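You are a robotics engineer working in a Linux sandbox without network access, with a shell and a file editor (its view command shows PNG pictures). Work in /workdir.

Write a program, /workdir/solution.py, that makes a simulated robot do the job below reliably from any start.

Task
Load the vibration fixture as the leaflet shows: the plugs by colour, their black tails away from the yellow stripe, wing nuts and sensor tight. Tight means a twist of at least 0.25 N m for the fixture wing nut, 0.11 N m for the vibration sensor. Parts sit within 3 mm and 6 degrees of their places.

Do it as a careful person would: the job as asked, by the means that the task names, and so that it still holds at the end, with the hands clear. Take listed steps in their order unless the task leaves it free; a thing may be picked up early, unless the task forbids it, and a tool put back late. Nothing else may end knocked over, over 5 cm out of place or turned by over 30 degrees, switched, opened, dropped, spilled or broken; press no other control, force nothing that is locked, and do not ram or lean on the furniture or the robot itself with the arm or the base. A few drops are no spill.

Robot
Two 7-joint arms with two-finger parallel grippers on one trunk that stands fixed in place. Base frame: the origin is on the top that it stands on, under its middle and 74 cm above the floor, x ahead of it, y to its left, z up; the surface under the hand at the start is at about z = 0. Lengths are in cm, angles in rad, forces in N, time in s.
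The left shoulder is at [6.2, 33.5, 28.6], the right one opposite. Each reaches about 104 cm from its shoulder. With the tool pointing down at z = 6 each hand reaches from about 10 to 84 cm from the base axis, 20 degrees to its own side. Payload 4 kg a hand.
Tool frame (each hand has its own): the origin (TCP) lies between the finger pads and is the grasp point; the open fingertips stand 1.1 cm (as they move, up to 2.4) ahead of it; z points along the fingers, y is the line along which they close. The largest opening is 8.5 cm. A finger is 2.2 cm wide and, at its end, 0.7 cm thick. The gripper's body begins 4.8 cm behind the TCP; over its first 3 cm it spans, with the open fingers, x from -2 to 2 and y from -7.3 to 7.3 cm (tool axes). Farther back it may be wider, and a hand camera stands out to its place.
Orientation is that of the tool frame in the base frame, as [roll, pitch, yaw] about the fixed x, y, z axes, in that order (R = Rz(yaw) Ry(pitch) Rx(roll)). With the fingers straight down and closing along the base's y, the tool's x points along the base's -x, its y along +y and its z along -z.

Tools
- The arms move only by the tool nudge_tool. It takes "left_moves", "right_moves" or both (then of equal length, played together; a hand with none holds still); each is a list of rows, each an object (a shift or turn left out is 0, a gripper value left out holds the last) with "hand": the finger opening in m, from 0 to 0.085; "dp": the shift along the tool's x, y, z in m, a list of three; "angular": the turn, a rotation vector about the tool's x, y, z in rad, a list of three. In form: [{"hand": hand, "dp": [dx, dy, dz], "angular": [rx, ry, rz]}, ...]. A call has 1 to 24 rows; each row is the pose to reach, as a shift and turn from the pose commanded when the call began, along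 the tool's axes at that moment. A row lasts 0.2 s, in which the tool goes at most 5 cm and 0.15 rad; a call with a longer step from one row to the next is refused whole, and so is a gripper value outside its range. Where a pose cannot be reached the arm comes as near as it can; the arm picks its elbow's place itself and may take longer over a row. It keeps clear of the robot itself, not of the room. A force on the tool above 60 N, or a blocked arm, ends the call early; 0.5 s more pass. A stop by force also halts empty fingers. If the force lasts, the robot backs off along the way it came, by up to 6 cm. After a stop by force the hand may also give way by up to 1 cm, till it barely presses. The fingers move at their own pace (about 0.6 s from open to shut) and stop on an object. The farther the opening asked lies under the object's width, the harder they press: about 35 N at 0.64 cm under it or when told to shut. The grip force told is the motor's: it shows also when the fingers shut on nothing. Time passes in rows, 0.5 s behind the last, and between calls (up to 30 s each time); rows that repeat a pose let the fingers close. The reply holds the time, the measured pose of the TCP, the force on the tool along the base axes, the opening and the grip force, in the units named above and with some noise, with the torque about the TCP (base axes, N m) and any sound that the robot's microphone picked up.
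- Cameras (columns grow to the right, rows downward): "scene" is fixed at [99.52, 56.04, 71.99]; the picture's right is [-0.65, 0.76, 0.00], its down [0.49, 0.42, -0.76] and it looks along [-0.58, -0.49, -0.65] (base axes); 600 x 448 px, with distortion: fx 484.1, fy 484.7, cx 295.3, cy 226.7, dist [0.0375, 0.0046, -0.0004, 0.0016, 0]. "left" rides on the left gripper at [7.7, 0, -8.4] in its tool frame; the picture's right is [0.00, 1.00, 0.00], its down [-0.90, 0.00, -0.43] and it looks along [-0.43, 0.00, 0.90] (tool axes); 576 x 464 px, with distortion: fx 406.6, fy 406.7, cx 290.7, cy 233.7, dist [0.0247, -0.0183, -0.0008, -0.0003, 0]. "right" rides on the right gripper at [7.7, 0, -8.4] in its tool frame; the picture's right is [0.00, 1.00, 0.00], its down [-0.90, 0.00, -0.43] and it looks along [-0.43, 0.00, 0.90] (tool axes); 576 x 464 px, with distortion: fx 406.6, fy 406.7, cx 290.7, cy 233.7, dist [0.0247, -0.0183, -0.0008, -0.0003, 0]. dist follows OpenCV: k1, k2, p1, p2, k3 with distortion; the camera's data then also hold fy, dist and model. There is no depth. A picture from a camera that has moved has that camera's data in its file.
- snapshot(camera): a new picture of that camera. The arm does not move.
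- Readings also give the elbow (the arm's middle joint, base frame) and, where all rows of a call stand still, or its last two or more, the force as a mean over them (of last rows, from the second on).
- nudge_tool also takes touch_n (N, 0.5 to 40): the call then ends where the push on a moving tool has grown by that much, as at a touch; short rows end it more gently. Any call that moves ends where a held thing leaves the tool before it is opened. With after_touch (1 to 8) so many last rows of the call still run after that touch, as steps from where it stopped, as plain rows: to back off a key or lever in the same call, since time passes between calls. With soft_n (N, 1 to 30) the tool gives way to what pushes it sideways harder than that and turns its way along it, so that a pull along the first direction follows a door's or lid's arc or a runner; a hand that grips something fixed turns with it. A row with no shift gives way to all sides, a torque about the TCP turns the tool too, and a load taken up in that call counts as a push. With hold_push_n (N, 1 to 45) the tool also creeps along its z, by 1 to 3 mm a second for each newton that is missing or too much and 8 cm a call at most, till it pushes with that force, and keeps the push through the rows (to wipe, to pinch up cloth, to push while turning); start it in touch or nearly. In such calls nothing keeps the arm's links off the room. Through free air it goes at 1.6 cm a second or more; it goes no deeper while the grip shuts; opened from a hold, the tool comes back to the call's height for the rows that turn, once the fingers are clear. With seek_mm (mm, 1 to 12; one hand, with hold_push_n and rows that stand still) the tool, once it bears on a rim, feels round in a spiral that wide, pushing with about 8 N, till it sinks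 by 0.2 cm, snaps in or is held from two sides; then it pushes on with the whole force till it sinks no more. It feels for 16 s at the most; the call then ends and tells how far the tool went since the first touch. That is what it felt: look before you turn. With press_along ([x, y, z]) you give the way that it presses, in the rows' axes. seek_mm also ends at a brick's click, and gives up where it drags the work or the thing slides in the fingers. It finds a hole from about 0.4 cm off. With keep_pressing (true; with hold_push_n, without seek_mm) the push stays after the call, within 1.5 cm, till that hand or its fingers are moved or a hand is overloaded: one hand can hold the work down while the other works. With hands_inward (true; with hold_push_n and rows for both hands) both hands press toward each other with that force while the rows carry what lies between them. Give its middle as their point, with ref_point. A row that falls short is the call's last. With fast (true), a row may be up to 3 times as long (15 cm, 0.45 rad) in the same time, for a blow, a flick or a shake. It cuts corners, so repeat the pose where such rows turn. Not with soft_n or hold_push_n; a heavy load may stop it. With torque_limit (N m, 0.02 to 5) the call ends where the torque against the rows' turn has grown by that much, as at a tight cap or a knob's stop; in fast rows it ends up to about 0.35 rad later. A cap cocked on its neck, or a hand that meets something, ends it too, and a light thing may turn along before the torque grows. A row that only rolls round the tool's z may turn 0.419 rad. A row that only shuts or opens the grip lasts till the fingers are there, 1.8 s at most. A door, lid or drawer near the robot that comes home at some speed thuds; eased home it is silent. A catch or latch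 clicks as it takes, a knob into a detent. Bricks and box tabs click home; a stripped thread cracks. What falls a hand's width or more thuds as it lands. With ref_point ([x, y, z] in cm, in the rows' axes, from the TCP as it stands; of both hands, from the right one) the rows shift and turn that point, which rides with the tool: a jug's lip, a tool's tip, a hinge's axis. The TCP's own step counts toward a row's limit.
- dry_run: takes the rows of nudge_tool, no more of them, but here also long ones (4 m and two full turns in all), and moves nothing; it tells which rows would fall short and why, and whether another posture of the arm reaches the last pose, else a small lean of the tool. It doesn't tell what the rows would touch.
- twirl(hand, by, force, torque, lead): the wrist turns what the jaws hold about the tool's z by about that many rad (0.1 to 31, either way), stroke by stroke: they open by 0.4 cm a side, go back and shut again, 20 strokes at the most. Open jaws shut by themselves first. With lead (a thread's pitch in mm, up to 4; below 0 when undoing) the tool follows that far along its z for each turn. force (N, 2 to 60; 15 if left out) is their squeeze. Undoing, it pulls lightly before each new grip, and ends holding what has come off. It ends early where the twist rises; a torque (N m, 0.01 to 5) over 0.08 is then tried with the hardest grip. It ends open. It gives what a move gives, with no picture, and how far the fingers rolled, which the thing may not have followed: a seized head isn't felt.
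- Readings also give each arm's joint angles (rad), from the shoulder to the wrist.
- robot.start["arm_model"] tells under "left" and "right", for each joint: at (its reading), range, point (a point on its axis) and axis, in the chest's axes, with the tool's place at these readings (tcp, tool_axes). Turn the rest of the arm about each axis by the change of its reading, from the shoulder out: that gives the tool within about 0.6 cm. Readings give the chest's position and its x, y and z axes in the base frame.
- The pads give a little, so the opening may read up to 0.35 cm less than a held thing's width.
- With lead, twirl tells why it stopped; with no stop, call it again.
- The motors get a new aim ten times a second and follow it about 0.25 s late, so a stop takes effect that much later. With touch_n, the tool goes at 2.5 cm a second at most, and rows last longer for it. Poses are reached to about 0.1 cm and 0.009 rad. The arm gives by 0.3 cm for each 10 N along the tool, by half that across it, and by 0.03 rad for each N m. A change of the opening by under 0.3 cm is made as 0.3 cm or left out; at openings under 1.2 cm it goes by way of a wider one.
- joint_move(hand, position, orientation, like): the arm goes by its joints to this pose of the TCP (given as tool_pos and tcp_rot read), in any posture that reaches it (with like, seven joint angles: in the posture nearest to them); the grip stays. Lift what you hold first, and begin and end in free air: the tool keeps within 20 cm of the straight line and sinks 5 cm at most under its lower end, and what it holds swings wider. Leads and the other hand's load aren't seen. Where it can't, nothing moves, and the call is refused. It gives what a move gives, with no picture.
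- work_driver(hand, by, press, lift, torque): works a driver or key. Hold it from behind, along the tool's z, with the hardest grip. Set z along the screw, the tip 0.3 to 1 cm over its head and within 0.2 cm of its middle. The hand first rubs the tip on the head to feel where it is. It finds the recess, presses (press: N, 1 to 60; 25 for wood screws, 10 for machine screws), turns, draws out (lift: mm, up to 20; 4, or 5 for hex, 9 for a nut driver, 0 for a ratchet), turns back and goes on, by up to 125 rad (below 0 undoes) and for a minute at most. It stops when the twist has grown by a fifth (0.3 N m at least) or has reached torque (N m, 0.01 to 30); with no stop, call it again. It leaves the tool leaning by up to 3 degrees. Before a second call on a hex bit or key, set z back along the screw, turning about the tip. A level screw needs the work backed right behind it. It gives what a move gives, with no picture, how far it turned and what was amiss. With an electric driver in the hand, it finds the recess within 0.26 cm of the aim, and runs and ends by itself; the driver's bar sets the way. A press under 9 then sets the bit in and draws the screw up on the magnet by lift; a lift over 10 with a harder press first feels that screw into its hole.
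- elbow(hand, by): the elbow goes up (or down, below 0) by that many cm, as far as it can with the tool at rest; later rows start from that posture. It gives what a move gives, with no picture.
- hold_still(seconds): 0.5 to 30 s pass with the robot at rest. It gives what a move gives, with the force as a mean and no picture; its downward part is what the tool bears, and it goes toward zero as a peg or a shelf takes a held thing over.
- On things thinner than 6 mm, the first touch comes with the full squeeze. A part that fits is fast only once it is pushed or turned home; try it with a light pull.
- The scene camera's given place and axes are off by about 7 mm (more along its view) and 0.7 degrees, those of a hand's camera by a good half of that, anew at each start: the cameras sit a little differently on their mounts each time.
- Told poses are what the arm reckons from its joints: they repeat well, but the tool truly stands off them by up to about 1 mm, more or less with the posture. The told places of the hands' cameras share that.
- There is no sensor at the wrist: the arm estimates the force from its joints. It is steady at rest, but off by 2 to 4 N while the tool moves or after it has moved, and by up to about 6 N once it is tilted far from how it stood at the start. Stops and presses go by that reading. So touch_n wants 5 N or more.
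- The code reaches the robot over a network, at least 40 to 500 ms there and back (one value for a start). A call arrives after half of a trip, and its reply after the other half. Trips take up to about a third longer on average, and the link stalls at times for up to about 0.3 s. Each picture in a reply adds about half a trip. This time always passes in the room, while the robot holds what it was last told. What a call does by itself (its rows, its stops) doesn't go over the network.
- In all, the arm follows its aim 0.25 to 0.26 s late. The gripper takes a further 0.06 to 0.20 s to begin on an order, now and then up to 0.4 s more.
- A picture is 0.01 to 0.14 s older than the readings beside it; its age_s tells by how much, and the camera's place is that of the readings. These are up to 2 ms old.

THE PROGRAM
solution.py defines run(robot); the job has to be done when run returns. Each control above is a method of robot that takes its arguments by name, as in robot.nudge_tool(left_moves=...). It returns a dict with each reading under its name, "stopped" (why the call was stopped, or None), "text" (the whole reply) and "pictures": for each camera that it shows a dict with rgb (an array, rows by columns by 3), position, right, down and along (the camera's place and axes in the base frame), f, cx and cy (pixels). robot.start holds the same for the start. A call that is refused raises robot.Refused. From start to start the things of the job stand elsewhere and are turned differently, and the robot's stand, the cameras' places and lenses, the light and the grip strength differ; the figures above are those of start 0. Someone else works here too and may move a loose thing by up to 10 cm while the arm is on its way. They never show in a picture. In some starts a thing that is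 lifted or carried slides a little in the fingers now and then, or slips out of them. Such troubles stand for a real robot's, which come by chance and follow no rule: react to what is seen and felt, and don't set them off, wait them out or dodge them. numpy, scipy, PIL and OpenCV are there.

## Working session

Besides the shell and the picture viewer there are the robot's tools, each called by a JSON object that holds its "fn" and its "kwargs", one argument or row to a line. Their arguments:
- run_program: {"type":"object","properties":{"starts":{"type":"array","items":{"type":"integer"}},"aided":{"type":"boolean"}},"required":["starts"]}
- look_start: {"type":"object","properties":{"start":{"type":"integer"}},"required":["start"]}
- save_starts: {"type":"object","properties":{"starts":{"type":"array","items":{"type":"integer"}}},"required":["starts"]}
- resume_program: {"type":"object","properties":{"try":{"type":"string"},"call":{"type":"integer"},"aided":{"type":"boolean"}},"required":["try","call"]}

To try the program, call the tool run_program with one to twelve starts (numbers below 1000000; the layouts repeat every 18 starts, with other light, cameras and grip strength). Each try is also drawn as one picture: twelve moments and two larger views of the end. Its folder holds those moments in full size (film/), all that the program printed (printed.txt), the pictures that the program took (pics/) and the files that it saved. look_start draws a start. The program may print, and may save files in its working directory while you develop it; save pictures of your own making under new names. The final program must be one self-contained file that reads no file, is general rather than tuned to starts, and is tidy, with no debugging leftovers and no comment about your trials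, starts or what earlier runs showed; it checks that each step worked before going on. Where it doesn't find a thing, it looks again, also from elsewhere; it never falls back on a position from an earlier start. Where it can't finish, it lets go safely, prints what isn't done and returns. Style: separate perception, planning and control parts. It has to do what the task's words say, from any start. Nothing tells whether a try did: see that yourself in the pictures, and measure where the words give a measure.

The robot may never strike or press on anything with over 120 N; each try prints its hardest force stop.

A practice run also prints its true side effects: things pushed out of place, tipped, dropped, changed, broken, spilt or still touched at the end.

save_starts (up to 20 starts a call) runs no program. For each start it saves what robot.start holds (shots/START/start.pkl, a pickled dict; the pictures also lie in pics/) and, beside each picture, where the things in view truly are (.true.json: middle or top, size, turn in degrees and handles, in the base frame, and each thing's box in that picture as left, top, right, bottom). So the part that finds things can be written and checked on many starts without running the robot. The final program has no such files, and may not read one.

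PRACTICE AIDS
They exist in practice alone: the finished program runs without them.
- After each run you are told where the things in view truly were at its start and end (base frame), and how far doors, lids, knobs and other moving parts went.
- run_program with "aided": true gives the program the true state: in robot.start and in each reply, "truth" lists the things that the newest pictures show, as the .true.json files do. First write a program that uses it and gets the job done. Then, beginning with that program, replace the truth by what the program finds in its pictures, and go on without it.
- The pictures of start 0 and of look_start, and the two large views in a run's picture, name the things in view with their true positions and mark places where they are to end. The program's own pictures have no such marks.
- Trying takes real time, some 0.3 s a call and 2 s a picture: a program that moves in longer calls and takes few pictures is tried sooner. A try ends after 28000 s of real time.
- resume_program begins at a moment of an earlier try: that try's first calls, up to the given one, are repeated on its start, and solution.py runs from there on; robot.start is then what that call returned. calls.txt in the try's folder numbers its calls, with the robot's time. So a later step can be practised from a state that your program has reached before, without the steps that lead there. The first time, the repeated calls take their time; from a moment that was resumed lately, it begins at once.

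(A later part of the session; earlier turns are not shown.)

{"fn": "run_program", "kwargs": {
  "starts": [2000,2001,2002,2003,2004,2005,2006,2007,2008]
}}

```text
start 2000: the program ran to its end; ended at 1229 s after 736 calls; force stops 0; side effects: none; picture: runs/042_start2000/film.png
truly, at the start (base frame, cm): fixture base middle [52.9, 8.2, 5.7], turned -107.0 degrees; plug saddle middle [76.0, 12.7, 1.8], turned -175.0 degrees; blue field plug middle [32.2, 9.9, 1.4], turned -20.0 degrees; orange field plug middle [20.6, 2.1, 1.4], turned 157.0 degrees; grey field plug middle [23.2, 20.5, 1.4], turned 12.0 degrees; plug saddle middle [77.3, 1.0, 1.8], turned -174.0 degrees; grey field plug middle [27.5, -2.4, 1.4], turned -180.0 degrees; blue field plug middle [10.8, -10.8, 1.4], turned -23.0 degrees; orange field plug middle [40.3, -10.2, 1.4], turned 159.0 degrees; clamp bar middle [74.2, -9.0, 1.0], turned 3.0 degrees; fixture wing nut middle [58.3, -10.4, 0.9], turned 133.0 degrees; fixture wing nut middle [47.2, -12.2, 0.9], turned -25.0 degrees; vibration sensor middle [36.1, -1.2, 0.9], turned 24.0 degrees; leaflet middle [49.9, -27.1, 13.3], turned 180.0 degrees
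truly, at the end (base frame, cm): fixture base middle [52.9, 8.2, 5.7], turned -107.0 degrees; plug saddle middle [52.9, 8.2, 3.2], turned 73.0 degrees; blue field plug middle [55.4, 12.2, 3.6], turned -107.0 degrees; orange field plug middle [52.7, 3.5, 7.2], turned -107.0 degrees; grey field plug middle [55.4, 12.4, 7.2], turned -107.0 degrees; plug saddle middle [52.9, 8.3, 6.8], turned -107.0 degrees; grey field plug middle [52.7, 3.4, 3.6], turned -107.0 degrees; blue field plug middle [54.1, 8.0, 7.2], turned -107.0 degrees; orange field plug middle [54.1, 7.8, 3.6], turned -106.0 degrees; clamp bar middle [52.8, 8.3, 9.6], turned 73.0 degrees; fixture wing nut middle [55.4, 16.7, 10.9], turned 1.0 degrees; fixture wing nut middle [50.3, -0.2, 10.9], turned -139.0 degrees; vibration sensor middle [52.8, 8.3, 11.4], turned -166.0 degrees; patch chart middle [42.0, -50.1, 13.3], turned 0.0 degrees

start 2001: the program ran to its end; ended at 1263 s after 711 calls; force stops 0; side effects: none; picture: runs/042_start2001/film.png
truly, at the start (base frame, cm): fixture base middle [51.9, 7.4, 5.7], turned 170.0 degrees; plug saddle middle [70.3, 27.4, 1.8], turned -28.0 degrees; blue field plug middle [36.0, 8.1, 1.4], turned 178.0 degrees; orange field plug middle [37.7, 22.4, 1.4], turned -66.0 degrees; grey field plug middle [26.1, 8.7, 1.4], turned 42.0 degrees; plug saddle middle [76.7, 6.1, 1.8], turned -130.0 degrees; grey field plug middle [31.1, -15.9, 1.4], turned -153.0 degrees; blue field plug middle [16.0, 9.9, 1.4], turned -150.0 degrees; orange field plug middle [36.7, -5.2, 1.4], turned 172.0 degrees; clamp bar middle [80.8, -10.5, 1.0], turned -166.0 degrees; fixture wing nut middle [61.0, -5.3, 0.9], turned -137.0 degrees; fixture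 wing nut middle [59.1, -12.7, 0.9], turned 53.0 degrees; vibration sensor middle [48.1, -8.5, 0.9], turned 10.0 degrees; leaflet middle [60.6, -26.9, 13.3], turned -179.0 degrees
truly, at the end (base frame, cm): fixture base middle [51.9, 7.4, 5.7], turned 170.0 degrees; plug saddle middle [51.9, 7.5, 3.2], turned -10.0 degrees; blue field plug middle [51.8, 6.3, 7.2], turned 170.0 degrees; orange field plug middle [47.2, 7.1, 7.2], turned 170.0 degrees; grey field plug middle [47.2, 7.1, 3.6], turned 170.0 degrees; plug saddle middle [51.9, 7.5, 6.8], turned 170.0 degrees; grey field plug middle [56.3, 5.4, 7.2], turned 170.0 degrees; blue field plug middle [56.2, 5.5, 3.6], turned 170.0 degrees; orange field plug middle [51.7, 6.3, 3.6], turned 170.0 degrees; clamp bar middle [52.0, 7.5, 9.6], turned 170.0 degrees; fixture wing nut middle [60.6, 5.9, 10.9], turned 135.0 degrees; fixture wing nut middle [43.2, 9.0, 10.9], turned -51.0 degrees; vibration sensor middle [52.0, 7.5, 11.4], turned 140.0 degrees; patch chart middle [47.0, -50.1, 13.3], turned 0.0 degrees
Looking for it: the wing nut slipped out of the fingers.
Looking for it: the wing nut slipped out of the fingers.

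start 2002: the program ran to its end; ended at 1391 s after 788 calls; force stops 0; side effects: none; picture: runs/042_start2002/film.png
truly, at the start (base frame, cm): fixture base middle [48.0, 5.0, 5.7], turned -180.0 degrees; plug saddle middle [56.2, 22.4, 1.8], turned 118.0 degrees; blue field plug middle [31.7, 3.2, 1.4], turned 30.0 degrees; orange field plug middle [24.0, 12.0, 1.4], turned 164.0 degrees; grey field plug middle [15.1, 9.1, 1.4], turned -9.0 degrees; plug saddle middle [83.9, 3.3, 1.8], turned 23.0 degrees; grey field plug middle [24.3, -8.2, 1.4], turned -180.0 degrees; blue field plug middle [14.8, -4.3, 1.4], turned 33.0 degrees; orange field plug middle [31.9, -7.4, 1.4], turned 122.0 degrees; clamp bar middle [67.2, 1.7, 1.0], turned -89.0 degrees; fixture wing nut middle [43.7, -11.5, 0.9], turned 143.0 degrees; fixture wing nut middle [46.7, -5.9, 0.9], turned -144.0 degrees; vibration sensor middle [40.7, -6.0, 0.9], turned -157.0 degrees; leaflet middle [48.0, -26.9, 13.3], turned -180.0 degrees; patch chart middle [42.0, -50.1, 13.3], turned 0.0 degrees
truly, at the end (base frame, cm): fixture base middle [48.0, 5.0, 5.7], turned 180.0 degrees; plug saddle middle [48.0, 5.1, 3.2], turned 180.0 degrees; blue field plug middle [52.6, 3.8, 3.6], turned 179.0 degrees; orange field plug middle [43.5, 3.8, 7.2], turned 179.0 degrees; grey field plug middle [43.4, 3.9, 3.6], turned 179.0 degrees; plug saddle middle [48.0, 5.1, 6.8], turned 0.0 degrees; grey field plug middle [52.6, 3.8, 7.2], turned 180.0 degrees; blue field plug middle [48.1, 3.8, 7.2], turned 180.0 degrees; orange field plug middle [48.0, 3.8, 3.6], turned 180.0 degrees; clamp bar middle [48.1, 5.0, 9.6], turned 0.0 degrees; fixture wing nut middle [56.8, 5.0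, 10.9], turned 89.0 degrees; fixture wing nut middle [39.2, 5.0, 10.9], turned 78.0 degrees; vibration sensor middle [48.1, 5.0, 11.4], turned 120.0 degrees; patch chart middle [42.0, -50.1, 13.3], turned 0.0 degrees

start 2003: the program ran to its end; ended at 1180 s after 649 calls; force stops 0; side effects: none; picture: runs/042_start2003/film.png
truly, at the start (base frame, cm): fixture base middle [51.6, 19.5, 5.7], turned 114.0 degrees; plug saddle middle [78.2, 13.2, 1.8], turned -37.0 degrees; blue field plug middle [34.0, 13.0, 1.4], turned 68.0 degrees; orange field plug middle [23.9, 4.9, 1.4], turned 99.0 degrees; grey field plug middle [20.0, 22.1, 1.4], turned -61.0 degrees; plug saddle middle [72.0, 1.3, 1.8], turned 180.0 degrees; grey field plug middle [24.6, -9.0, 1.4], turned 176.0 degrees; blue field plug middle [11.9, -8.9, 1.4], turned -118.0 degrees; orange field plug middle [30.3, -10.1, 1.4], turned -165.0 degrees; clamp bar middle [79.1, -8.3, 1.0], turned -159.0 degrees; fixture wing nut middle [55.0, -0.5, 0.9], turned -23.0 degrees; fixture wing nut middle [61.0, -10.5, 0.9], turned 125.0 degrees; vibration sensor middle [40.4, -1.6, 0.9], turned 59.0 degrees; leaflet middle [46.8, -27.2, 13.3], turned -179.0 degrees; patch chart middle [42.0, -50.1, 13.3], turned 0.0 degrees
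truly, at the end (base frame, cm): fixture base middle [51.6, 19.5, 5.7], turned 114.0 degrees; plug saddle middle [51.7, 19.6, 6.8], turned -66.0 degrees; blue field plug middle [52.5, 14.8, 3.6], turned 114.0 degrees; orange field plug middle [50.6, 19.1, 3.6], turned 114.0 degrees; grey field plug middle [52.4, 14.9, 7.2], turned 114.0 degrees; plug saddle middle [51.7, 19.6, 3.2], turned -66.0 degrees; grey field plug middle [48.7, 23.3, 3.6], turned 114.0 degrees; blue field plug middle [50.5, 19.0, 7.2], turned 114.0 degrees; orange field plug middle [48.6, 23.2, 7.2], turned 114.0 degrees; clamp bar middle [51.7, 19.5, 9.6], turned -66.0 degrees; fixture wing nut middle [55.2, 11.5, 10.9], turned -164.0 degrees; fixture wing nut middle [48.0, 27.6, 10.9], turned 60.0 degrees; vibration sensor middle [51.7, 19.5, 11.4], turned 145.0 degrees; patch chart middle [42.0, -50.1, 13.3], turned 0.0 degrees

start 2004: the program ran to its end; ended at 1167 s after 696 calls; force stops 0; side effects: none; picture: runs/042_start2004/film.png
truly, at the start (base frame, cm): fixture base middle [45.3, 17.3, 5.7], turned 64.0 degrees; plug saddle middle [74.7, 19.6, 1.8], turned -44.0 degrees; blue field plug middle [31.5, 12.1, 1.4], turned -168.0 degrees; orange field plug middle [17.7, 14.3, 1.4], turned -59.0 degrees; grey field plug middle [8.7, -9.0, 1.4], turned 14.0 degrees; plug saddle middle [78.7, 2.1, 1.8], turned 157.0 degrees; grey field plug middle [17.5, -17.5, 1.4], turned 140.0 degrees; blue field plug middle [18.8, -4.1, 1.4], turned 173.0 degrees; orange field plug middle [34.7, -4.8, 1.4], turned -88.0 degrees; clamp bar middle [59.2, 8.1, 1.0], turned -87.0 degrees; fixture wing nut middle [56.1, -6.3, 0.9], turned 58.0 degrees; fixture wing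 nut middle [41.4, 1.6, 0.9], turned 74.0 degrees; vibration sensor middle [38.3, -12.7, 0.9], turned 149.0 degrees; leaflet middle [48.0, -26.9, 13.3], turned -180.0 degrees
truly, at the end (base frame, cm): fixture base middle [45.3, 17.3, 5.7], turned 64.0 degrees; plug saddle middle [45.4, 17.3, 3.2], turned -115.0 degrees; blue field plug middle [42.3, 13.7, 3.6], turned 65.0 degrees; orange field plug middle [44.3, 17.8, 3.6], turned 65.0 degrees; grey field plug middle [42.3, 13.7, 7.2], turned 65.0 degrees; plug saddle middle [45.4, 17.4, 6.8], turned 64.0 degrees; grey field plug middle [46.3, 22.0, 3.6], turned 65.0 degrees; blue field plug middle [44.3, 17.9, 7.2], turned 64.0 degrees; orange field plug middle [46.3, 22.1, 7.2], turned 65.0 degrees; clamp bar middle [45.4, 17.3, 9.6], turned -116.0 degrees; fixture wing nut middle [41.5, 9.4, 10.9], turned -9.0 degrees; fixture wing nut middle [49.1, 25.3, 10.9], turned 28.0 degrees; vibration sensor middle [45.4, 17.3, 11.4], turned 125.0 degrees; patch chart middle [42.0, -50.3, 13.3], turned 0.0 degrees

start 2005: the program ran to its end; ended at 1449 s after 821 calls; force stops 0; side effects: none; picture: runs/042_start2005/film.png
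truly, at the start (base frame, cm): fixture base middle [45.6, 2.0, 5.7], turned -176.0 degrees; plug saddle middle [56.9, 16.3, 1.8], turned -11.0 degrees; blue field plug middle [38.9, 18.2, 1.4], turned 152.0 degrees; orange field plug middle [29.7, 6.1, 1.4], turned -20.0 degrees; grey field plug middle [9.4, 0.2, 1.4], turned -179.0 degrees; plug saddle middle [71.8, 4.6, 1.8], turned -175.0 degrees; grey field plug middle [23.1, 3.3, 1.4], turned 173.0 degrees; blue field plug middle [16.6, -18.5, 1.4], turned 144.0 degrees; orange field plug middle [19.8, -9.2, 1.4], turned -99.0 degrees; clamp bar middle [77.0, -6.4, 1.0], turned 172.0 degrees; fixture wing nut middle [59.8, -4.1, 0.9], turned -78.0 degrees; fixture wing nut middle [36.4, -9.3, 0.9], turned -26.0 degrees; vibration sensor middle [29.8, -4.7, 0.9], turned 142.0 degrees; leaflet middle [48.9, -27.3, 13.3], turned 179.0 degrees; patch chart middle [42.0, -50.1, 13.3], turned 0.0 degrees
truly, at the end (base frame, cm): fixture base middle [45.6, 2.0, 5.7], turned -176.0 degrees; plug saddle middle [45.7, 2.0, 3.2], turned 4.0 degrees; blue field plug middle [50.4, 1.1, 3.6], turned -176.0 degrees; orange field plug middle [41.1, 0.5, 7.2], turned -177.0 degrees; grey field plug middle [50.3, 1.1, 7.2], turned -176.0 degrees; plug saddle middle [45.7, 2.0, 6.8], turned -176.0 degrees; grey field plug middle [41.2, 0.5, 3.6], turned -177.0 degrees; blue field plug middle [45.7, 0.8, 7.2], turned -177.0 degrees; orange field plug middle [45.7, 0.8, 3.6], turned -177.0 degrees; clamp bar middle [45.5, 2.0, 9.6], turned -176.0 degrees; fixture wing nut middle [36.8, 1.4, 10.9], turned 147.0 degrees; fixture wing nut middle [54.4, 2.5, 10.9], turned 51.0 degrees; vibration sensor middle [45.5, 2.0, 11.4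], turned 64.0 degrees; patch chart middle [42.0, -50.1, 13.3], turned 0.0 degrees
Looking for it: the grey plug slipped out of the fingers.

start 2006: the program ran to its end; ended at 1256 s after 753 calls; force stops 0; side effects: none; picture: runs/042_start2006/film.png
truly, at the start (base frame, cm): fixture base middle [48.0, 16.2, 5.7], turned -101.0 degrees; plug saddle middle [74.5, 23.9, 1.8], turned 163.0 degrees; blue field plug middle [30.3, 17.0, 1.4], turned -117.0 degrees; orange field plug middle [28.0, 9.7, 1.4], turned -94.0 degrees; grey field plug middle [13.5, 2.1, 1.4], turned -13.0 degrees; plug saddle middle [70.9, 4.6, 1.8], turned 172.0 degrees; grey field plug middle [25.6, 1.3, 1.4], turned 178.0 degrees; blue field plug middle [21.0, -10.4, 1.4], turned 155.0 degrees; orange field plug middle [36.2, -1.5, 1.4], turned -177.0 degrees; clamp bar middle [72.9, -7.8, 1.0], turned 14.0 degrees; fixture wing nut middle [51.0, -8.9, 0.9], turned -121.0 degrees; fixture wing nut middle [51.7, -1.9, 0.9], turned -139.0 degrees; vibration sensor middle [41.6, -11.3, 0.9], turned -51.0 degrees; leaflet middle [48.0, -26.9, 13.3], turned -180.0 degrees
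truly, at the end (base frame, cm): fixture base middle [48.0, 16.2, 5.7], turned -101.0 degrees; plug saddle middle [48.0, 16.3, 3.2], turned -101.0 degrees; blue field plug middle [49.3, 16.0, 7.2], turned -100.0 degrees; orange field plug middle [48.3, 11.6, 7.2], turned -101.0 degrees; grey field plug middle [50.1, 20.5, 7.2], turned -101.0 degrees; plug saddle middle [48.0, 16.3, 6.8], turned -101.0 degrees; grey field plug middle [48.4, 11.5, 3.6], turned -101.0 degrees; blue field plug middle [50.2, 20.6, 3.6], turned -101.0 degrees; orange field plug middle [49.3, 16.0, 3.6], turned -101.0 degrees; clamp bar middle [48.0, 16.3, 9.6], turned 79.0 degrees; fixture wing nut middle [49.6, 24.9, 10.9], turned 49.0 degrees; fixture wing nut middle [46.4, 7.6, 10.9], turned 17.0 degrees; vibration sensor middle [48.0, 16.3, 11.4], turned 169.0 degrees; patch chart middle [42.0, -50.1, 13.3], turned 0.0 degrees
Looking for it: the blue plug slipped out of the fingers.
Looking for it: the wing nut slipped out of the fingers.

start 2007: the program ran to its end; ended at 1614 s after 849 calls; force stops 0; side effects: none; picture: runs/042_start2007/film.png
truly, at the start (base frame, cm): fixture base middle [48.0, 5.0, 5.7], turned -180.0 degrees; plug saddle middle [71.5, 25.7, 1.8], turned -161.0 degrees; blue field plug middle [41.3, 24.8, 1.4], turned 93.0 degrees; orange field plug middle [23.5, 8.0, 1.4], turned 122.0 degrees; grey field plug middle [27.1, 19.7, 1.4], turned -83.0 degrees; plug saddle middle [73.7, 8.9, 1.8], turned -173.0 degrees; grey field plug middle [23.2, -8.8, 1.4], turned -168.0 degrees; blue field plug middle [11.2, 8.5, 1.4], turned -60.0 degrees; orange field plug middle [32.2, -1.4, 1.4], turned -12.0 degrees; clamp bar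 middle [74.1, -21.6, 1.0], turned 112.0 degrees; fixture wing nut middle [63.0, -0.8, 0.9], turned 157.0 degrees; fixture wing nut middle [53.5, -4.9, 0.9], turned 22.0 degrees; vibration sensor middle [41.4, -8.3, 0.9], turned 180.0 degrees; leaflet middle [42.7, -26.6, 13.3], turned 178.0 degrees; patch chart middle [42.0, -50.1, 13.3], turned 0.0 degrees
truly, at the end (base frame, cm): fixture base middle [48.0, 5.1, 5.7], turned 180.0 degrees; plug saddle middle [48.0, 5.0, 3.2], turned 180.0 degrees; blue field plug middle [52.6, 3.8, 3.6], turned -180.0 degrees; orange field plug middle [43.5, 3.9, 7.2], turned 180.0 degrees; grey field plug middle [43.4, 3.9, 3.6], turned 179.0 degrees; plug saddle middle [48.0, 5.1, 6.8], turned 180.0 degrees; grey field plug middle [52.6, 3.9, 7.2], turned 179.0 degrees; blue field plug middle [48.0, 3.9, 7.2], turned 180.0 degrees; orange field plug middle [48.0, 3.8, 3.6], turned 180.0 degrees; clamp bar middle [48.0, 5.1, 9.6], turned 180.0 degrees; fixture wing nut middle [39.2, 5.1, 10.9], turned -26.0 degrees; fixture wing nut middle [56.8, 5.0, 10.9], turned 176.0 degrees; vibration sensor middle [48.0, 5.1, 11.4], turned 120.0 degrees; patch chart middle [42.0, -50.1, 13.3], turned 0.0 degrees

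start 2008: the program ran to its end; ended at 1190 s after 718 calls; force stops 0; side effects: none; picture: runs/042_start2008/film.png
truly, at the start (base frame, cm): fixture base middle [50.0, 13.6, 5.7], turned -104.0 degrees; plug saddle middle [75.0, 20.8, 1.8], turned -10.0 degrees; blue field plug middle [37.7, 7.5, 1.4], turned 6.0 degrees; orange field plug middle [24.5, 11.9, 1.4], turned -139.0 degrees; grey field plug middle [13.6, 6.2, 1.4], turned 63.0 degrees; plug saddle middle [74.7, -10.6, 1.8], turned 164.0 degrees; grey field plug middle [26.9, -7.7, 1.4], turned 175.0 degrees; blue field plug middle [11.9, -3.6, 1.4], turned -158.0 degrees; orange field plug middle [35.8, -4.4, 1.4], turned 130.0 degrees; clamp bar middle [74.2, 2.0, 1.0], turned 18.0 degrees; fixture wing nut middle [57.4, -6.8, 0.9], turned 132.0 degrees; fixture wing nut middle [49.8, -7.3, 0.9], turned 47.0 degrees; vibration sensor middle [43.8, -5.2, 0.9], turned -76.0 degrees; leaflet middle [46.8, -27.1, 13.3], turned 180.0 degrees
truly, at the end (base frame, cm): fixture base middle [50.0, 13.6, 5.7], turned -104.0 degrees; plug saddle middle [50.0, 13.6, 3.2], turned 76.0 degrees; blue field plug middle [52.2, 17.7, 3.6], turned -105.0 degrees; orange field plug middle [51.2, 13.3, 3.6], turned -104.0 degrees; grey field plug middle [52.2, 17.9, 7.2], turned -105.0 degrees; plug saddle middle [49.9, 13.7, 6.8], turned -104.0 degrees; grey field plug middle [50.0, 8.8, 3.6], turned -105.0 degrees; blue field plug middle [51.1, 13.5, 7.2], turned -104.0 degrees; orange field plug middle [49.9, 9.0, 7.2], turned -104.0 degrees; clamp bar middle [49.9, 13.7, 9.6], turned 76.0 degrees; fixture wing nut middle [52.1, 22.2, 10.9], turned -140.0 degrees; fixture wing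 nut middle [47.8, 5.1, 10.9], turned 63.0 degrees; vibration sensor middle [49.9, 13.7, 11.4], turned -164.0 degrees; patch chart middle [42.0, -50.1, 13.3], turned 0.0 degrees
Looking for it: the saddle slipped out of the fingers.
```

{"fn": "run_program", "kwargs": {
  "starts": [2009,2010,2011,2012,2013,2014,2015,2016,2017]
}}

```text
start 2009: the program ran to its end; ended at 1164 s after 661 calls; force stops 0; side effects: none; picture: runs/043_start2009/film.png
truly, at the start (base frame, cm): fixture base middle [22.2, -15.1, 5.7], turned -141.0 degrees; plug saddle middle [14.0, 9.8, 1.8], turned 120.0 degrees; blue field plug middle [25.6, -30.1, 1.4], turned 82.0 degrees; orange field plug middle [31.9, -38.3, 1.4], turned 18.0 degrees; grey field plug middle [27.0, -54.1, 1.4], turned 32.0 degrees; plug saddle middle [27.3, 9.4, 1.8], turned -90.0 degrees; grey field plug middle [45.7, -42.0, 1.4], turned -110.0 degrees; blue field plug middle [36.8, -50.1, 1.4], turned -113.0 degrees; orange field plug middle [45.4, -33.8, 1.4], turned 107.0 degrees; clamp bar middle [49.5, 13.8, 1.0], turned -158.0 degrees; fixture wing nut middle [48.9, 0.1, 0.9], turned 6.0 degrees; fixture wing nut middle [45.0, -15.5, 1.0], turned -122.0 degrees; vibration sensor middle [45.0, -25.8, 0.9], turned 31.0 degrees; leaflet middle [62.1, -25.5, 13.3], turned -89.0 degrees
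truly, at the end (base frame, cm): fixture base middle [22.2, -15.1, 5.7], turned -141.0 degrees; plug saddle middle [22.3, -15.1, 6.8], turned 40.0 degrees; blue field plug middle [26.5, -13.1, 3.6], turned -141.0 degrees; orange field plug middle [19.5, -19.1, 7.2], turned -140.0 degrees; grey field plug middle [26.6, -13.1, 7.2], turned -140.0 degrees; plug saddle middle [22.1, -15.1, 3.2], turned 39.0 degrees; grey field plug middle [19.3, -18.9, 3.6], turned -141.0 degrees; blue field plug middle [23.1, -16.1, 7.2], turned -140.0 degrees; orange field plug middle [23.0, -16.1, 3.6], turned -141.0 degrees; clamp bar middle [22.2, -15.2, 9.6], turned 39.0 degrees; fixture wing nut middle [15.4, -20.7, 10.9], turned 29.0 degrees; fixture wing nut middle [29.0, -9.5, 10.9], turned -172.0 degrees; vibration sensor middle [22.2, -15.2, 11.4], turned 100.0 degrees; unpolished connector middle [30.9, 46.5, 4.4], turned -90.0 degrees; unpolished connector middle [26.1, 46.5, 4.4], turned -90.0 degrees; unpolished connector middle [30.9, 43.5, 4.4], turned -90.0 degrees

start 2010: the program ran to its end; ended at 1565 s after 830 calls; force stops 0; side effects: none; picture: runs/043_start2010/film.png
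truly, at the start (base frame, cm): fixture base middle [47.8, 12.4, 5.7], turned -115.0 degrees; plug saddle middle [74.7, 15.2, 1.8], turned -87.0 degrees; blue field plug middle [30.3, 7.1, 1.4], turned -68.0 degrees; orange field plug middle [24.5, 22.2, 1.4], turned -63.0 degrees; grey field plug middle [16.5, 18.4, 1.4], turned -1.0 degrees; plug saddle middle [65.2, 5.0, 1.8], turned -99.0 degrees; grey field plug middle [22.2, -5.7, 1.4], turned 173.0 degrees; blue field plug middle [13.7, 3.8, 1.4], turned -36.0 degrees; orange field plug middle [31.9, -3.2, 1.4], turned 170.0 degrees; clamp bar middle [77.0, -11.1, 1.0], turned 3.0 degrees; fixture wing nut middle [58.6, -11.3, 0.9], turned 58.0 degrees; fixture wing nut middle [42.1, -11.3, 0.9], turned 167.0 degrees; vibration sensor middle [49.4, -5.3, 0.9], turned 102.0 degrees; leaflet middle [41.6, -27.3, 13.3], turned 180.0 degrees
truly, at the end (base frame, cm): fixture base middle [47.8, 12.4, 5.7], turned -115.0 degrees; plug saddle middle [47.9, 12.4, 6.8], turned 65.0 degrees; blue field plug middle [50.8, 16.0, 3.6], turned -115.0 degrees; orange field plug middle [48.8, 11.9, 3.6], turned -115.0 degrees; grey field plug middle [51.0, 16.1, 7.2], turned -115.0 degrees; plug saddle middle [47.7, 12.4, 3.2], turned 65.0 degrees; grey field plug middle [46.9, 7.7, 3.6], turned -115.0 degrees; blue field plug middle [49.0, 11.9, 7.2], turned 65.0 degrees; orange field plug middle [47.1, 7.7, 7.2], turned -115.0 degrees; clamp bar middle [47.8, 12.5, 9.6], turned 65.0 degrees; fixture wing nut middle [51.5, 20.4, 10.9], turned -148.0 degrees; fixture wing nut middle [44.1, 4.4, 10.9], turned -10.0 degrees; vibration sensor middle [47.8, 12.5, 11.4], turned 65.0 degrees; patch chart middle [42.0, -50.1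, 13.3], turned 0.0 degrees
Trying again: the orange plug is not seen in the fingers.
Looking for it: the saddle slipped out of the fingers.
Looking for it: the blue plug slipped out of the fingers.
Looking for it: the blue plug slipped out of the fingers.
Looking for it: the wing nut slipped out of the fingers.
Looking for it: the wing nut slipped out of the fingers.

start 2011: the program ran to its end; ended at 1484 s after 740 calls; force stops 0; side effects: none; picture: runs/043_start2011/film.png
truly, at the start (base frame, cm): fixture base middle [49.7, 18.5, 5.7], turned 14.0 degrees; plug saddle middle [78.8, 19.5, 1.8], turned 88.0 degrees; blue field plug middle [31.1, 19.1, 1.4], turned -5.0 degrees; orange field plug middle [24.6, 7.3, 1.4], turned 177.0 degrees; grey field plug middle [10.8, 7.1, 1.4], turned -102.0 degrees; plug saddle middle [85.1, 2.9, 1.8], turned -173.0 degrees; grey field plug middle [36.0, -2.0, 1.4], turned 6.0 degrees; blue field plug middle [10.7, -3.1, 1.4], turned -97.0 degrees; orange field plug middle [29.2, -5.9, 1.4], turned -157.0 degrees; clamp bar middle [68.8, -9.2, 1.0], turned -19.0 degrees; fixture wing nut middle [43.0, 4.6, 0.9], turned -170.0 degrees; fixture wing nut middle [43.4, -2.3, 0.9], turned 94.0 degrees; vibration sensor middle [48.7, -10.5, 0.9], turned 171.0 degrees; leaflet middle [52.3, -27.4, 13.3], turned -179.0 degrees; patch chart middle [42.0, -50.1, 13.3], turned 0.0 degrees
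truly, at the end (base frame, cm): fixture base middle [49.6, 18.5, 5.7], turned 14.0 degrees; plug saddle middle [49.7, 18.5, 6.8], turned 14.0 degrees; blue field plug middle [44.9, 18.6, 3.6], turned 14.0 degrees; orange field plug middle [53.8, 20.9, 7.2], turned 14.0 degrees; grey field plug middle [44.9, 18.6, 7.2], turned 14.0 degrees; plug saddle middle [49.7, 18.5, 3.2], turned 14.0 degrees; grey field plug middle [53.9, 20.8, 3.6], turned 14.0 degrees; blue field plug middle [49.3, 19.8, 7.2], turned 15.0 degrees; orange field plug middle [49.4, 19.7, 3.6], turned 14.0 degrees; clamp bar middle [49.6, 18.6, 9.6], turned 14.0 degrees; fixture wing nut middle [58.1, 20.7, 10.9], turned 11.0 degrees; fixture wing nut middle [41.1, 16.4, 10.9], turned 11.0 degrees; vibration sensor middle [49.6, 18.6, 11.4], turned 135.0 degrees; patch chart middle [42.0, -50.1, 13.3], turned 0.0 degrees

start 2012: the program ran to its end; ended at 1230 s after 646 calls; force stops 0; side effects: none; picture: runs/043_start2012/film.png
truly, at the start (base frame, cm): fixture base middle [19.6, -3.4, 5.7], turned 174.0 degrees; plug saddle middle [23.8, 15.5, 1.8], turned 94.0 degrees; blue field plug middle [12.0, -22.4, 1.4], turned 57.0 degrees; orange field plug middle [26.4, -30.3, 1.4], turned -71.0 degrees; grey field plug middle [19.8, -40.9, 1.4], turned -171.0 degrees; plug saddle middle [33.1, 22.0, 1.8], turned -89.0 degrees; grey field plug middle [42.2, -27.0, 1.4], turned -110.0 degrees; blue field plug middle [32.1, -39.9, 1.4], turned -108.0 degrees; orange field plug middle [28.5, -16.4, 1.4], turned 33.0 degrees; clamp bar middle [48.3, 22.3, 1.0], turned 39.0 degrees; fixture wing nut middle [39.1, -3.4, 0.9], turned 88.0 degrees; fixture wing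 nut middle [44.5, -3.3, 1.0], turned -115.0 degrees; vibration sensor middle [40.3, -14.2, 0.9], turned -107.0 degrees; leaflet middle [59.6, -14.7, 13.3], turned -90.0 degrees; patch chart middle [85.1, -13.0, 13.3], turned 90.0 degrees
truly, at the end (base frame, cm): fixture base middle [19.6, -3.3, 5.7], turned 174.0 degrees; plug saddle middle [19.7, -3.3, 6.8], turned 174.0 degrees; blue field plug middle [19.6, -4.5, 7.2], turned 173.0 degrees; orange field plug middle [19.5, -4.5, 3.6], turned 173.0 degrees; grey field plug middle [24.1, -5.0, 7.2], turned 173.0 degrees; plug saddle middle [19.7, -3.3, 3.2], turned -6.0 degrees; grey field plug middle [15.0, -3.9, 3.6], turned 174.0 degrees; blue field plug middle [24.1, -5.0, 3.6], turned 174.0 degrees; orange field plug middle [14.9, -4.0, 7.2], turned 173.0 degrees; clamp bar middle [19.7, -3.2, 9.6], turned 174.0 degrees; fixture wing nut middle [10.9, -2.3, 10.9], turned 11.0 degrees; fixture wing nut middle [28.3, -4.3, 10.9], turned 149.0 degrees; vibration sensor middle [19.7, -3.2, 11.4], turned 83.0 degrees; unpolished connector middle [30.9, 56.5, 4.4], turned -90.0 degrees; unpolished connector middle [30.9, 53.5, 4.4], turned -90.0 degrees; unpolished connector middle [26.1, 56.5, 4.4], turned -90.0 degrees

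start 2013: the program ran to its end; ended at 1255 s after 670 calls; force stops 0; side effects: none; picture: runs/043_start2013/film.png
truly, at the start (base frame, cm): fixture base middle [20.9, 3.6, 5.7], turned -27.0 degrees; plug saddle middle [19.5, 23.0, 1.8], turned 0.0 degrees; blue field plug middle [17.3, -19.4, 1.4], turned 150.0 degrees; orange field plug middle [27.6, -19.0, 1.4], turned -89.0 degrees; plug saddle middle [26.5, 35.6, 1.8], turned 171.0 degrees; grey field plug middle [38.0, -24.5, 1.4], turned -106.0 degrees; blue field plug middle [49.1, -26.8, 1.4], turned -61.0 degrees; orange field plug middle [41.2, -11.6, 1.4], turned -95.0 degrees; clamp bar middle [42.2, 29.1, 1.0], turned -102.0 degrees; fixture wing nut middle [46.3, 6.9, 0.9], turned 82.0 degrees; fixture wing nut middle [36.3, 14.7, 0.9], turned 71.0 degrees; vibration sensor middle [40.0, -5.8, 0.9], turned -24.0 degrees; leaflet middle [61.9, 3.0, 13.3], turned -90.0 degrees
truly, at the end (base frame, cm): fixture base middle [20.9, 3.5, 5.7], turned -28.0 degrees; plug saddle middle [20.8, 3.4, 3.2], turned -28.0 degrees; blue field plug middle [21.4, 4.5, 7.2], turned -28.0 degrees; orange field plug middle [25.5, 2.3, 7.2], turned -28.0 degrees; grey field plug middle [17.3, 6.6, 7.2], turned -28.0 degrees; plug saddle middle [20.8, 3.4, 6.8], turned -28.0 degrees; grey field plug middle [25.5, 2.3, 3.6], turned -28.0 degrees; blue field plug middle [17.2, 6.7, 3.6], turned -28.0 degrees; orange field plug middle [21.4, 4.5, 3.6], turned -28.0 degrees; clamp bar middle [20.8, 3.5, 9.6], turned 152.0 degrees; fixture wing nut middle [28.6, -0.7, 10.9], turned -98.0 degrees; fixture wing nut middle [13.1, 7.6, 10.9], turned -64.0 degrees; vibration sensor middle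 [20.8, 3.5, 11.4], turned 14.0 degrees; unpolished connector middle [30.9, 57.5, 4.4], turned -90.0 degrees; unpolished connector middle [26.1, 57.5, 4.4], turned -90.0 degrees; unpolished connector middle [30.9, 60.5, 4.4], turned -90.0 degrees

start 2014: the program ran to its end; ended at 1302 s after 834 calls; force stops 0; side effects: none; picture: runs/043_start2014/film.png
truly, at the start (base frame, cm): fixture base middle [38.3, 15.7, 5.7], turned -101.0 degrees; plug saddle middle [56.1, 18.9, 1.8], turned -67.0 degrees; blue field plug middle [34.6, 0.0, 1.4], turned -90.0 degrees; orange field plug middle [21.2, 8.6, 1.4], turned 171.0 degrees; grey field plug middle [20.7, 17.9, 1.4], turned -113.0 degrees; plug saddle middle [60.8, 0.4, 1.8], turned 157.0 degrees; grey field plug middle [13.5, 6.7, 1.4], turned -161.0 degrees; blue field plug middle [14.0, -6.1, 1.4], turned -138.0 degrees; orange field plug middle [27.6, -9.2, 1.4], turned -142.0 degrees; clamp bar middle [65.3, -10.7, 1.0], turned -172.0 degrees; fixture wing nut middle [51.0, -10.4, 0.9], turned -55.0 degrees; fixture wing nut middle [45.3, -8.3, 0.9], turned -1.0 degrees; vibration sensor middle [42.4, -2.1, 0.9], turned 94.0 degrees; leaflet middle [42.0, -26.4, 13.3], turned 180.0 degrees
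truly, at the end (base frame, cm): fixture base middle [38.4, 15.7, 5.7], turned -101.0 degrees; plug saddle middle [38.4, 15.7, 3.2], turned 79.0 degrees; blue field plug middle [39.5, 15.5, 7.2], turned -100.0 degrees; orange field plug middle [39.6, 15.5, 3.6], turned -100.0 degrees; grey field plug middle [38.7, 11.0, 3.6], turned -100.0 degrees; plug saddle middle [38.3, 15.7, 6.8], turned -101.0 degrees; grey field plug middle [40.3, 20.0, 7.2], turned -101.0 degrees; blue field plug middle [40.4, 20.0, 3.6], turned -100.0 degrees; orange field plug middle [38.6, 11.0, 7.2], turned -101.0 degrees; clamp bar middle [38.3, 15.8, 9.6], turned -101.0 degrees; fixture wing nut middle [40.0, 24.3, 10.9], turned 3.0 degrees; fixture wing nut middle [36.7, 7.0, 10.9], turned -37.0 degrees; vibration sensor middle [38.3, 15.8, 11.4], turned 20.0 degrees; patch chart middle [37.0, -50.1, 13.3], turned 0.0 degrees
Looking for it: the wing nut slipped out of the fingers.

start 2015: the program ran to its end; ended at 1153 s after 698 calls; force stops 0; side effects: none; picture: runs/043_start2015/film.png
truly, at the start (base frame, cm): fixture base middle [50.4, 9.9, 5.7], turned -117.0 degrees; plug saddle middle [68.2, 24.2, 1.8], turned -118.0 degrees; blue field plug middle [34.6, 13.8, 1.4], turned -78.0 degrees; orange field plug middle [24.2, 15.5, 1.4], turned 150.0 degrees; grey field plug middle [14.2, 17.2, 1.4], turned 111.0 degrees; plug saddle middle [74.4, 3.6, 1.8], turned 160.0 degrees; grey field plug middle [23.4, -6.1, 1.4], turned 169.0 degrees; blue field plug middle [13.9, -2.2, 1.4], turned 84.0 degrees; orange field plug middle [30.3, -3.9, 1.4], turned 174.0 degrees; clamp bar middle [71.9, -6.1, 1.0], turned 177.0 degrees; fixture wing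 nut middle [58.4, -10.1, 0.9], turned -58.0 degrees; fixture wing nut middle [35.4, -12.4, 0.9], turned -69.0 degrees; vibration sensor middle [41.4, -10.7, 0.9], turned 25.0 degrees; leaflet middle [48.1, -26.5, 13.3], turned -180.0 degrees
truly, at the end (base frame, cm): fixture base middle [50.4, 9.9, 5.7], turned -117.0 degrees; plug saddle middle [50.4, 9.9, 3.2], turned 63.0 degrees; blue field plug middle [53.5, 13.3, 3.6], turned -117.0 degrees; orange field plug middle [51.4, 9.3, 3.6], turned -117.0 degrees; grey field plug middle [49.4, 5.2, 3.6], turned -117.0 degrees; plug saddle middle [50.4, 9.9, 6.8], turned -116.0 degrees; grey field plug middle [53.5, 13.4, 7.2], turned -117.0 degrees; blue field plug middle [51.5, 9.3, 7.2], turned -116.0 degrees; orange field plug middle [49.4, 5.2, 7.2], turned -116.0 degrees; clamp bar middle [50.4, 10.0, 9.6], turned -117.0 degrees; fixture wing nut middle [54.4, 17.8, 10.9], turned 11.0 degrees; fixture wing nut middle [46.4, 2.1, 10.9], turned -2.0 degrees; vibration sensor middle [50.4, 10.0, 11.4], turned 63.0 degrees; patch chart middle [42.0, -50.1, 13.3], turned 0.0 degrees
Looking for it: the blue plug slipped out of the fingers.

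start 2016: the program ran to its end; ended at 1346 s after 718 calls; force stops 0; side effects: none; picture: runs/043_start2016/film.png
truly, at the start (base frame, cm): fixture base middle [44.9, 12.6, 5.7], turned 3.0 degrees; plug saddle middle [68.0, 8.5, 1.8], turned -174.0 degrees; blue field plug middle [24.3, 7.6, 1.4], turned -169.0 degrees; orange field plug middle [17.7, 7.7, 1.4], turned 173.0 degrees; grey field plug middle [5.1, 10.7, 1.4], turned -65.0 degrees; plug saddle middle [65.0, 28.5, 1.8], turned 10.0 degrees; grey field plug middle [20.1, -6.2, 1.4], turned 179.0 degrees; blue field plug middle [9.8, -2.2, 1.4], turned 7.0 degrees; orange field plug middle [27.6, -6.8, 1.4], turned -169.0 degrees; clamp bar middle [66.5, -9.2, 1.0], turned -9.0 degrees; fixture wing nut middle [41.5, 2.2, 0.9], turned 146.0 degrees; fixture wing nut middle [48.3, -6.2, 0.9], turned -21.0 degrees; vibration sensor middle [33.2, -4.1, 0.9], turned -84.0 degrees; leaflet middle [50.8, -26.5, 13.3], turned 180.0 degrees
truly, at the end (base frame, cm): fixture base middle [44.9, 12.7, 5.7], turned 3.0 degrees; plug saddle middle [45.0, 12.6, 6.8], turned -178.0 degrees; blue field plug middle [40.3, 13.7, 3.6], turned 3.0 degrees; orange field plug middle [49.5, 14.0, 7.2], turned 2.0 degrees; grey field plug middle [40.3, 13.6, 7.2], turned 2.0 degrees; plug saddle middle [45.0, 12.6, 3.2], turned 3.0 degrees; grey field plug middle [49.5, 14.1, 3.6], turned 3.0 degrees; blue field plug middle [44.9, 13.8, 7.2], turned 2.0 degrees; orange field plug middle [45.0, 13.8, 3.6], turned 3.0 degrees; clamp bar middle [44.9, 12.6, 9.6], turned -178.0 degrees; fixture wing nut middle [53.7, 13.1, 10.9], turned 3.0 degrees; fixture wing nut middle [36.1, 12.3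, 10.9], turned -8.0 degrees; vibration sensor middle [44.9, 12.6, 11.4], turned 122.0 degrees; patch chart middle [37.0, -50.1, 13.3], turned 0.0 degrees

start 2017: the program ran to its end; ended at 1154 s after 626 calls; force stops 0; side effects: none; picture: runs/043_start2017/film.png
truly, at the start (base frame, cm): fixture base middle [50.3, 19.0, 5.7], turned -64.0 degrees; plug saddle middle [75.6, 19.4, 1.8], turned 6.0 degrees; blue field plug middle [37.4, 5.3, 1.4], turned -179.0 degrees; orange field plug middle [33.2, 16.6, 1.4], turned 133.0 degrees; grey field plug middle [18.2, 19.0, 1.4], turned 141.0 degrees; plug saddle middle [79.1, 6.7, 1.8], turned 175.0 degrees; grey field plug middle [28.2, 4.2, 1.4], turned -179.0 degrees; blue field plug middle [14.5, 5.8, 1.4], turned -133.0 degrees; orange field plug middle [38.7, -8.9, 1.4], turned -141.0 degrees; clamp bar middle [81.4, -5.1, 1.0], turned 170.0 degrees; fixture wing nut middle [65.0, 11.6, 0.9], turned -15.0 degrees; fixture wing nut middle [58.8, -8.2, 0.9], turned -126.0 degrees; vibration sensor middle [48.8, 3.0, 0.9], turned 31.0 degrees; leaflet middle [51.3, -25.8, 13.3], turned 176.0 degrees
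truly, at the end (base frame, cm): fixture base middle [50.3, 19.0, 5.7], turned -65.0 degrees; plug saddle middle [50.3, 18.9, 3.2], turned -65.0 degrees; blue field plug middle [49.5, 23.6, 3.6], turned -65.0 degrees; orange field plug middle [53.2, 15.4, 7.2], turned -65.0 degrees; grey field plug middle [49.3, 23.7, 7.2], turned -65.0 degrees; plug saddle middle [50.2, 19.0, 6.8], turned 115.0 degrees; grey field plug middle [53.3, 15.3, 3.6], turned -65.0 degrees; blue field plug middle [51.3, 19.5, 7.2], turned -65.0 degrees; orange field plug middle [51.3, 19.5, 3.6], turned -65.0 degrees; clamp bar middle [50.3, 19.0, 9.6], turned -65.0 degrees; fixture wing nut middle [46.5, 27.0, 10.9], turned -144.0 degrees; fixture wing nut middle [54.1, 11.1, 10.9], turned 134.0 degrees; vibration sensor middle [50.3, 19.0, 11.4], turned 26.0 degrees; patch chart middle [47.0, -50.1, 13.3], turned 0.0 degrees
```

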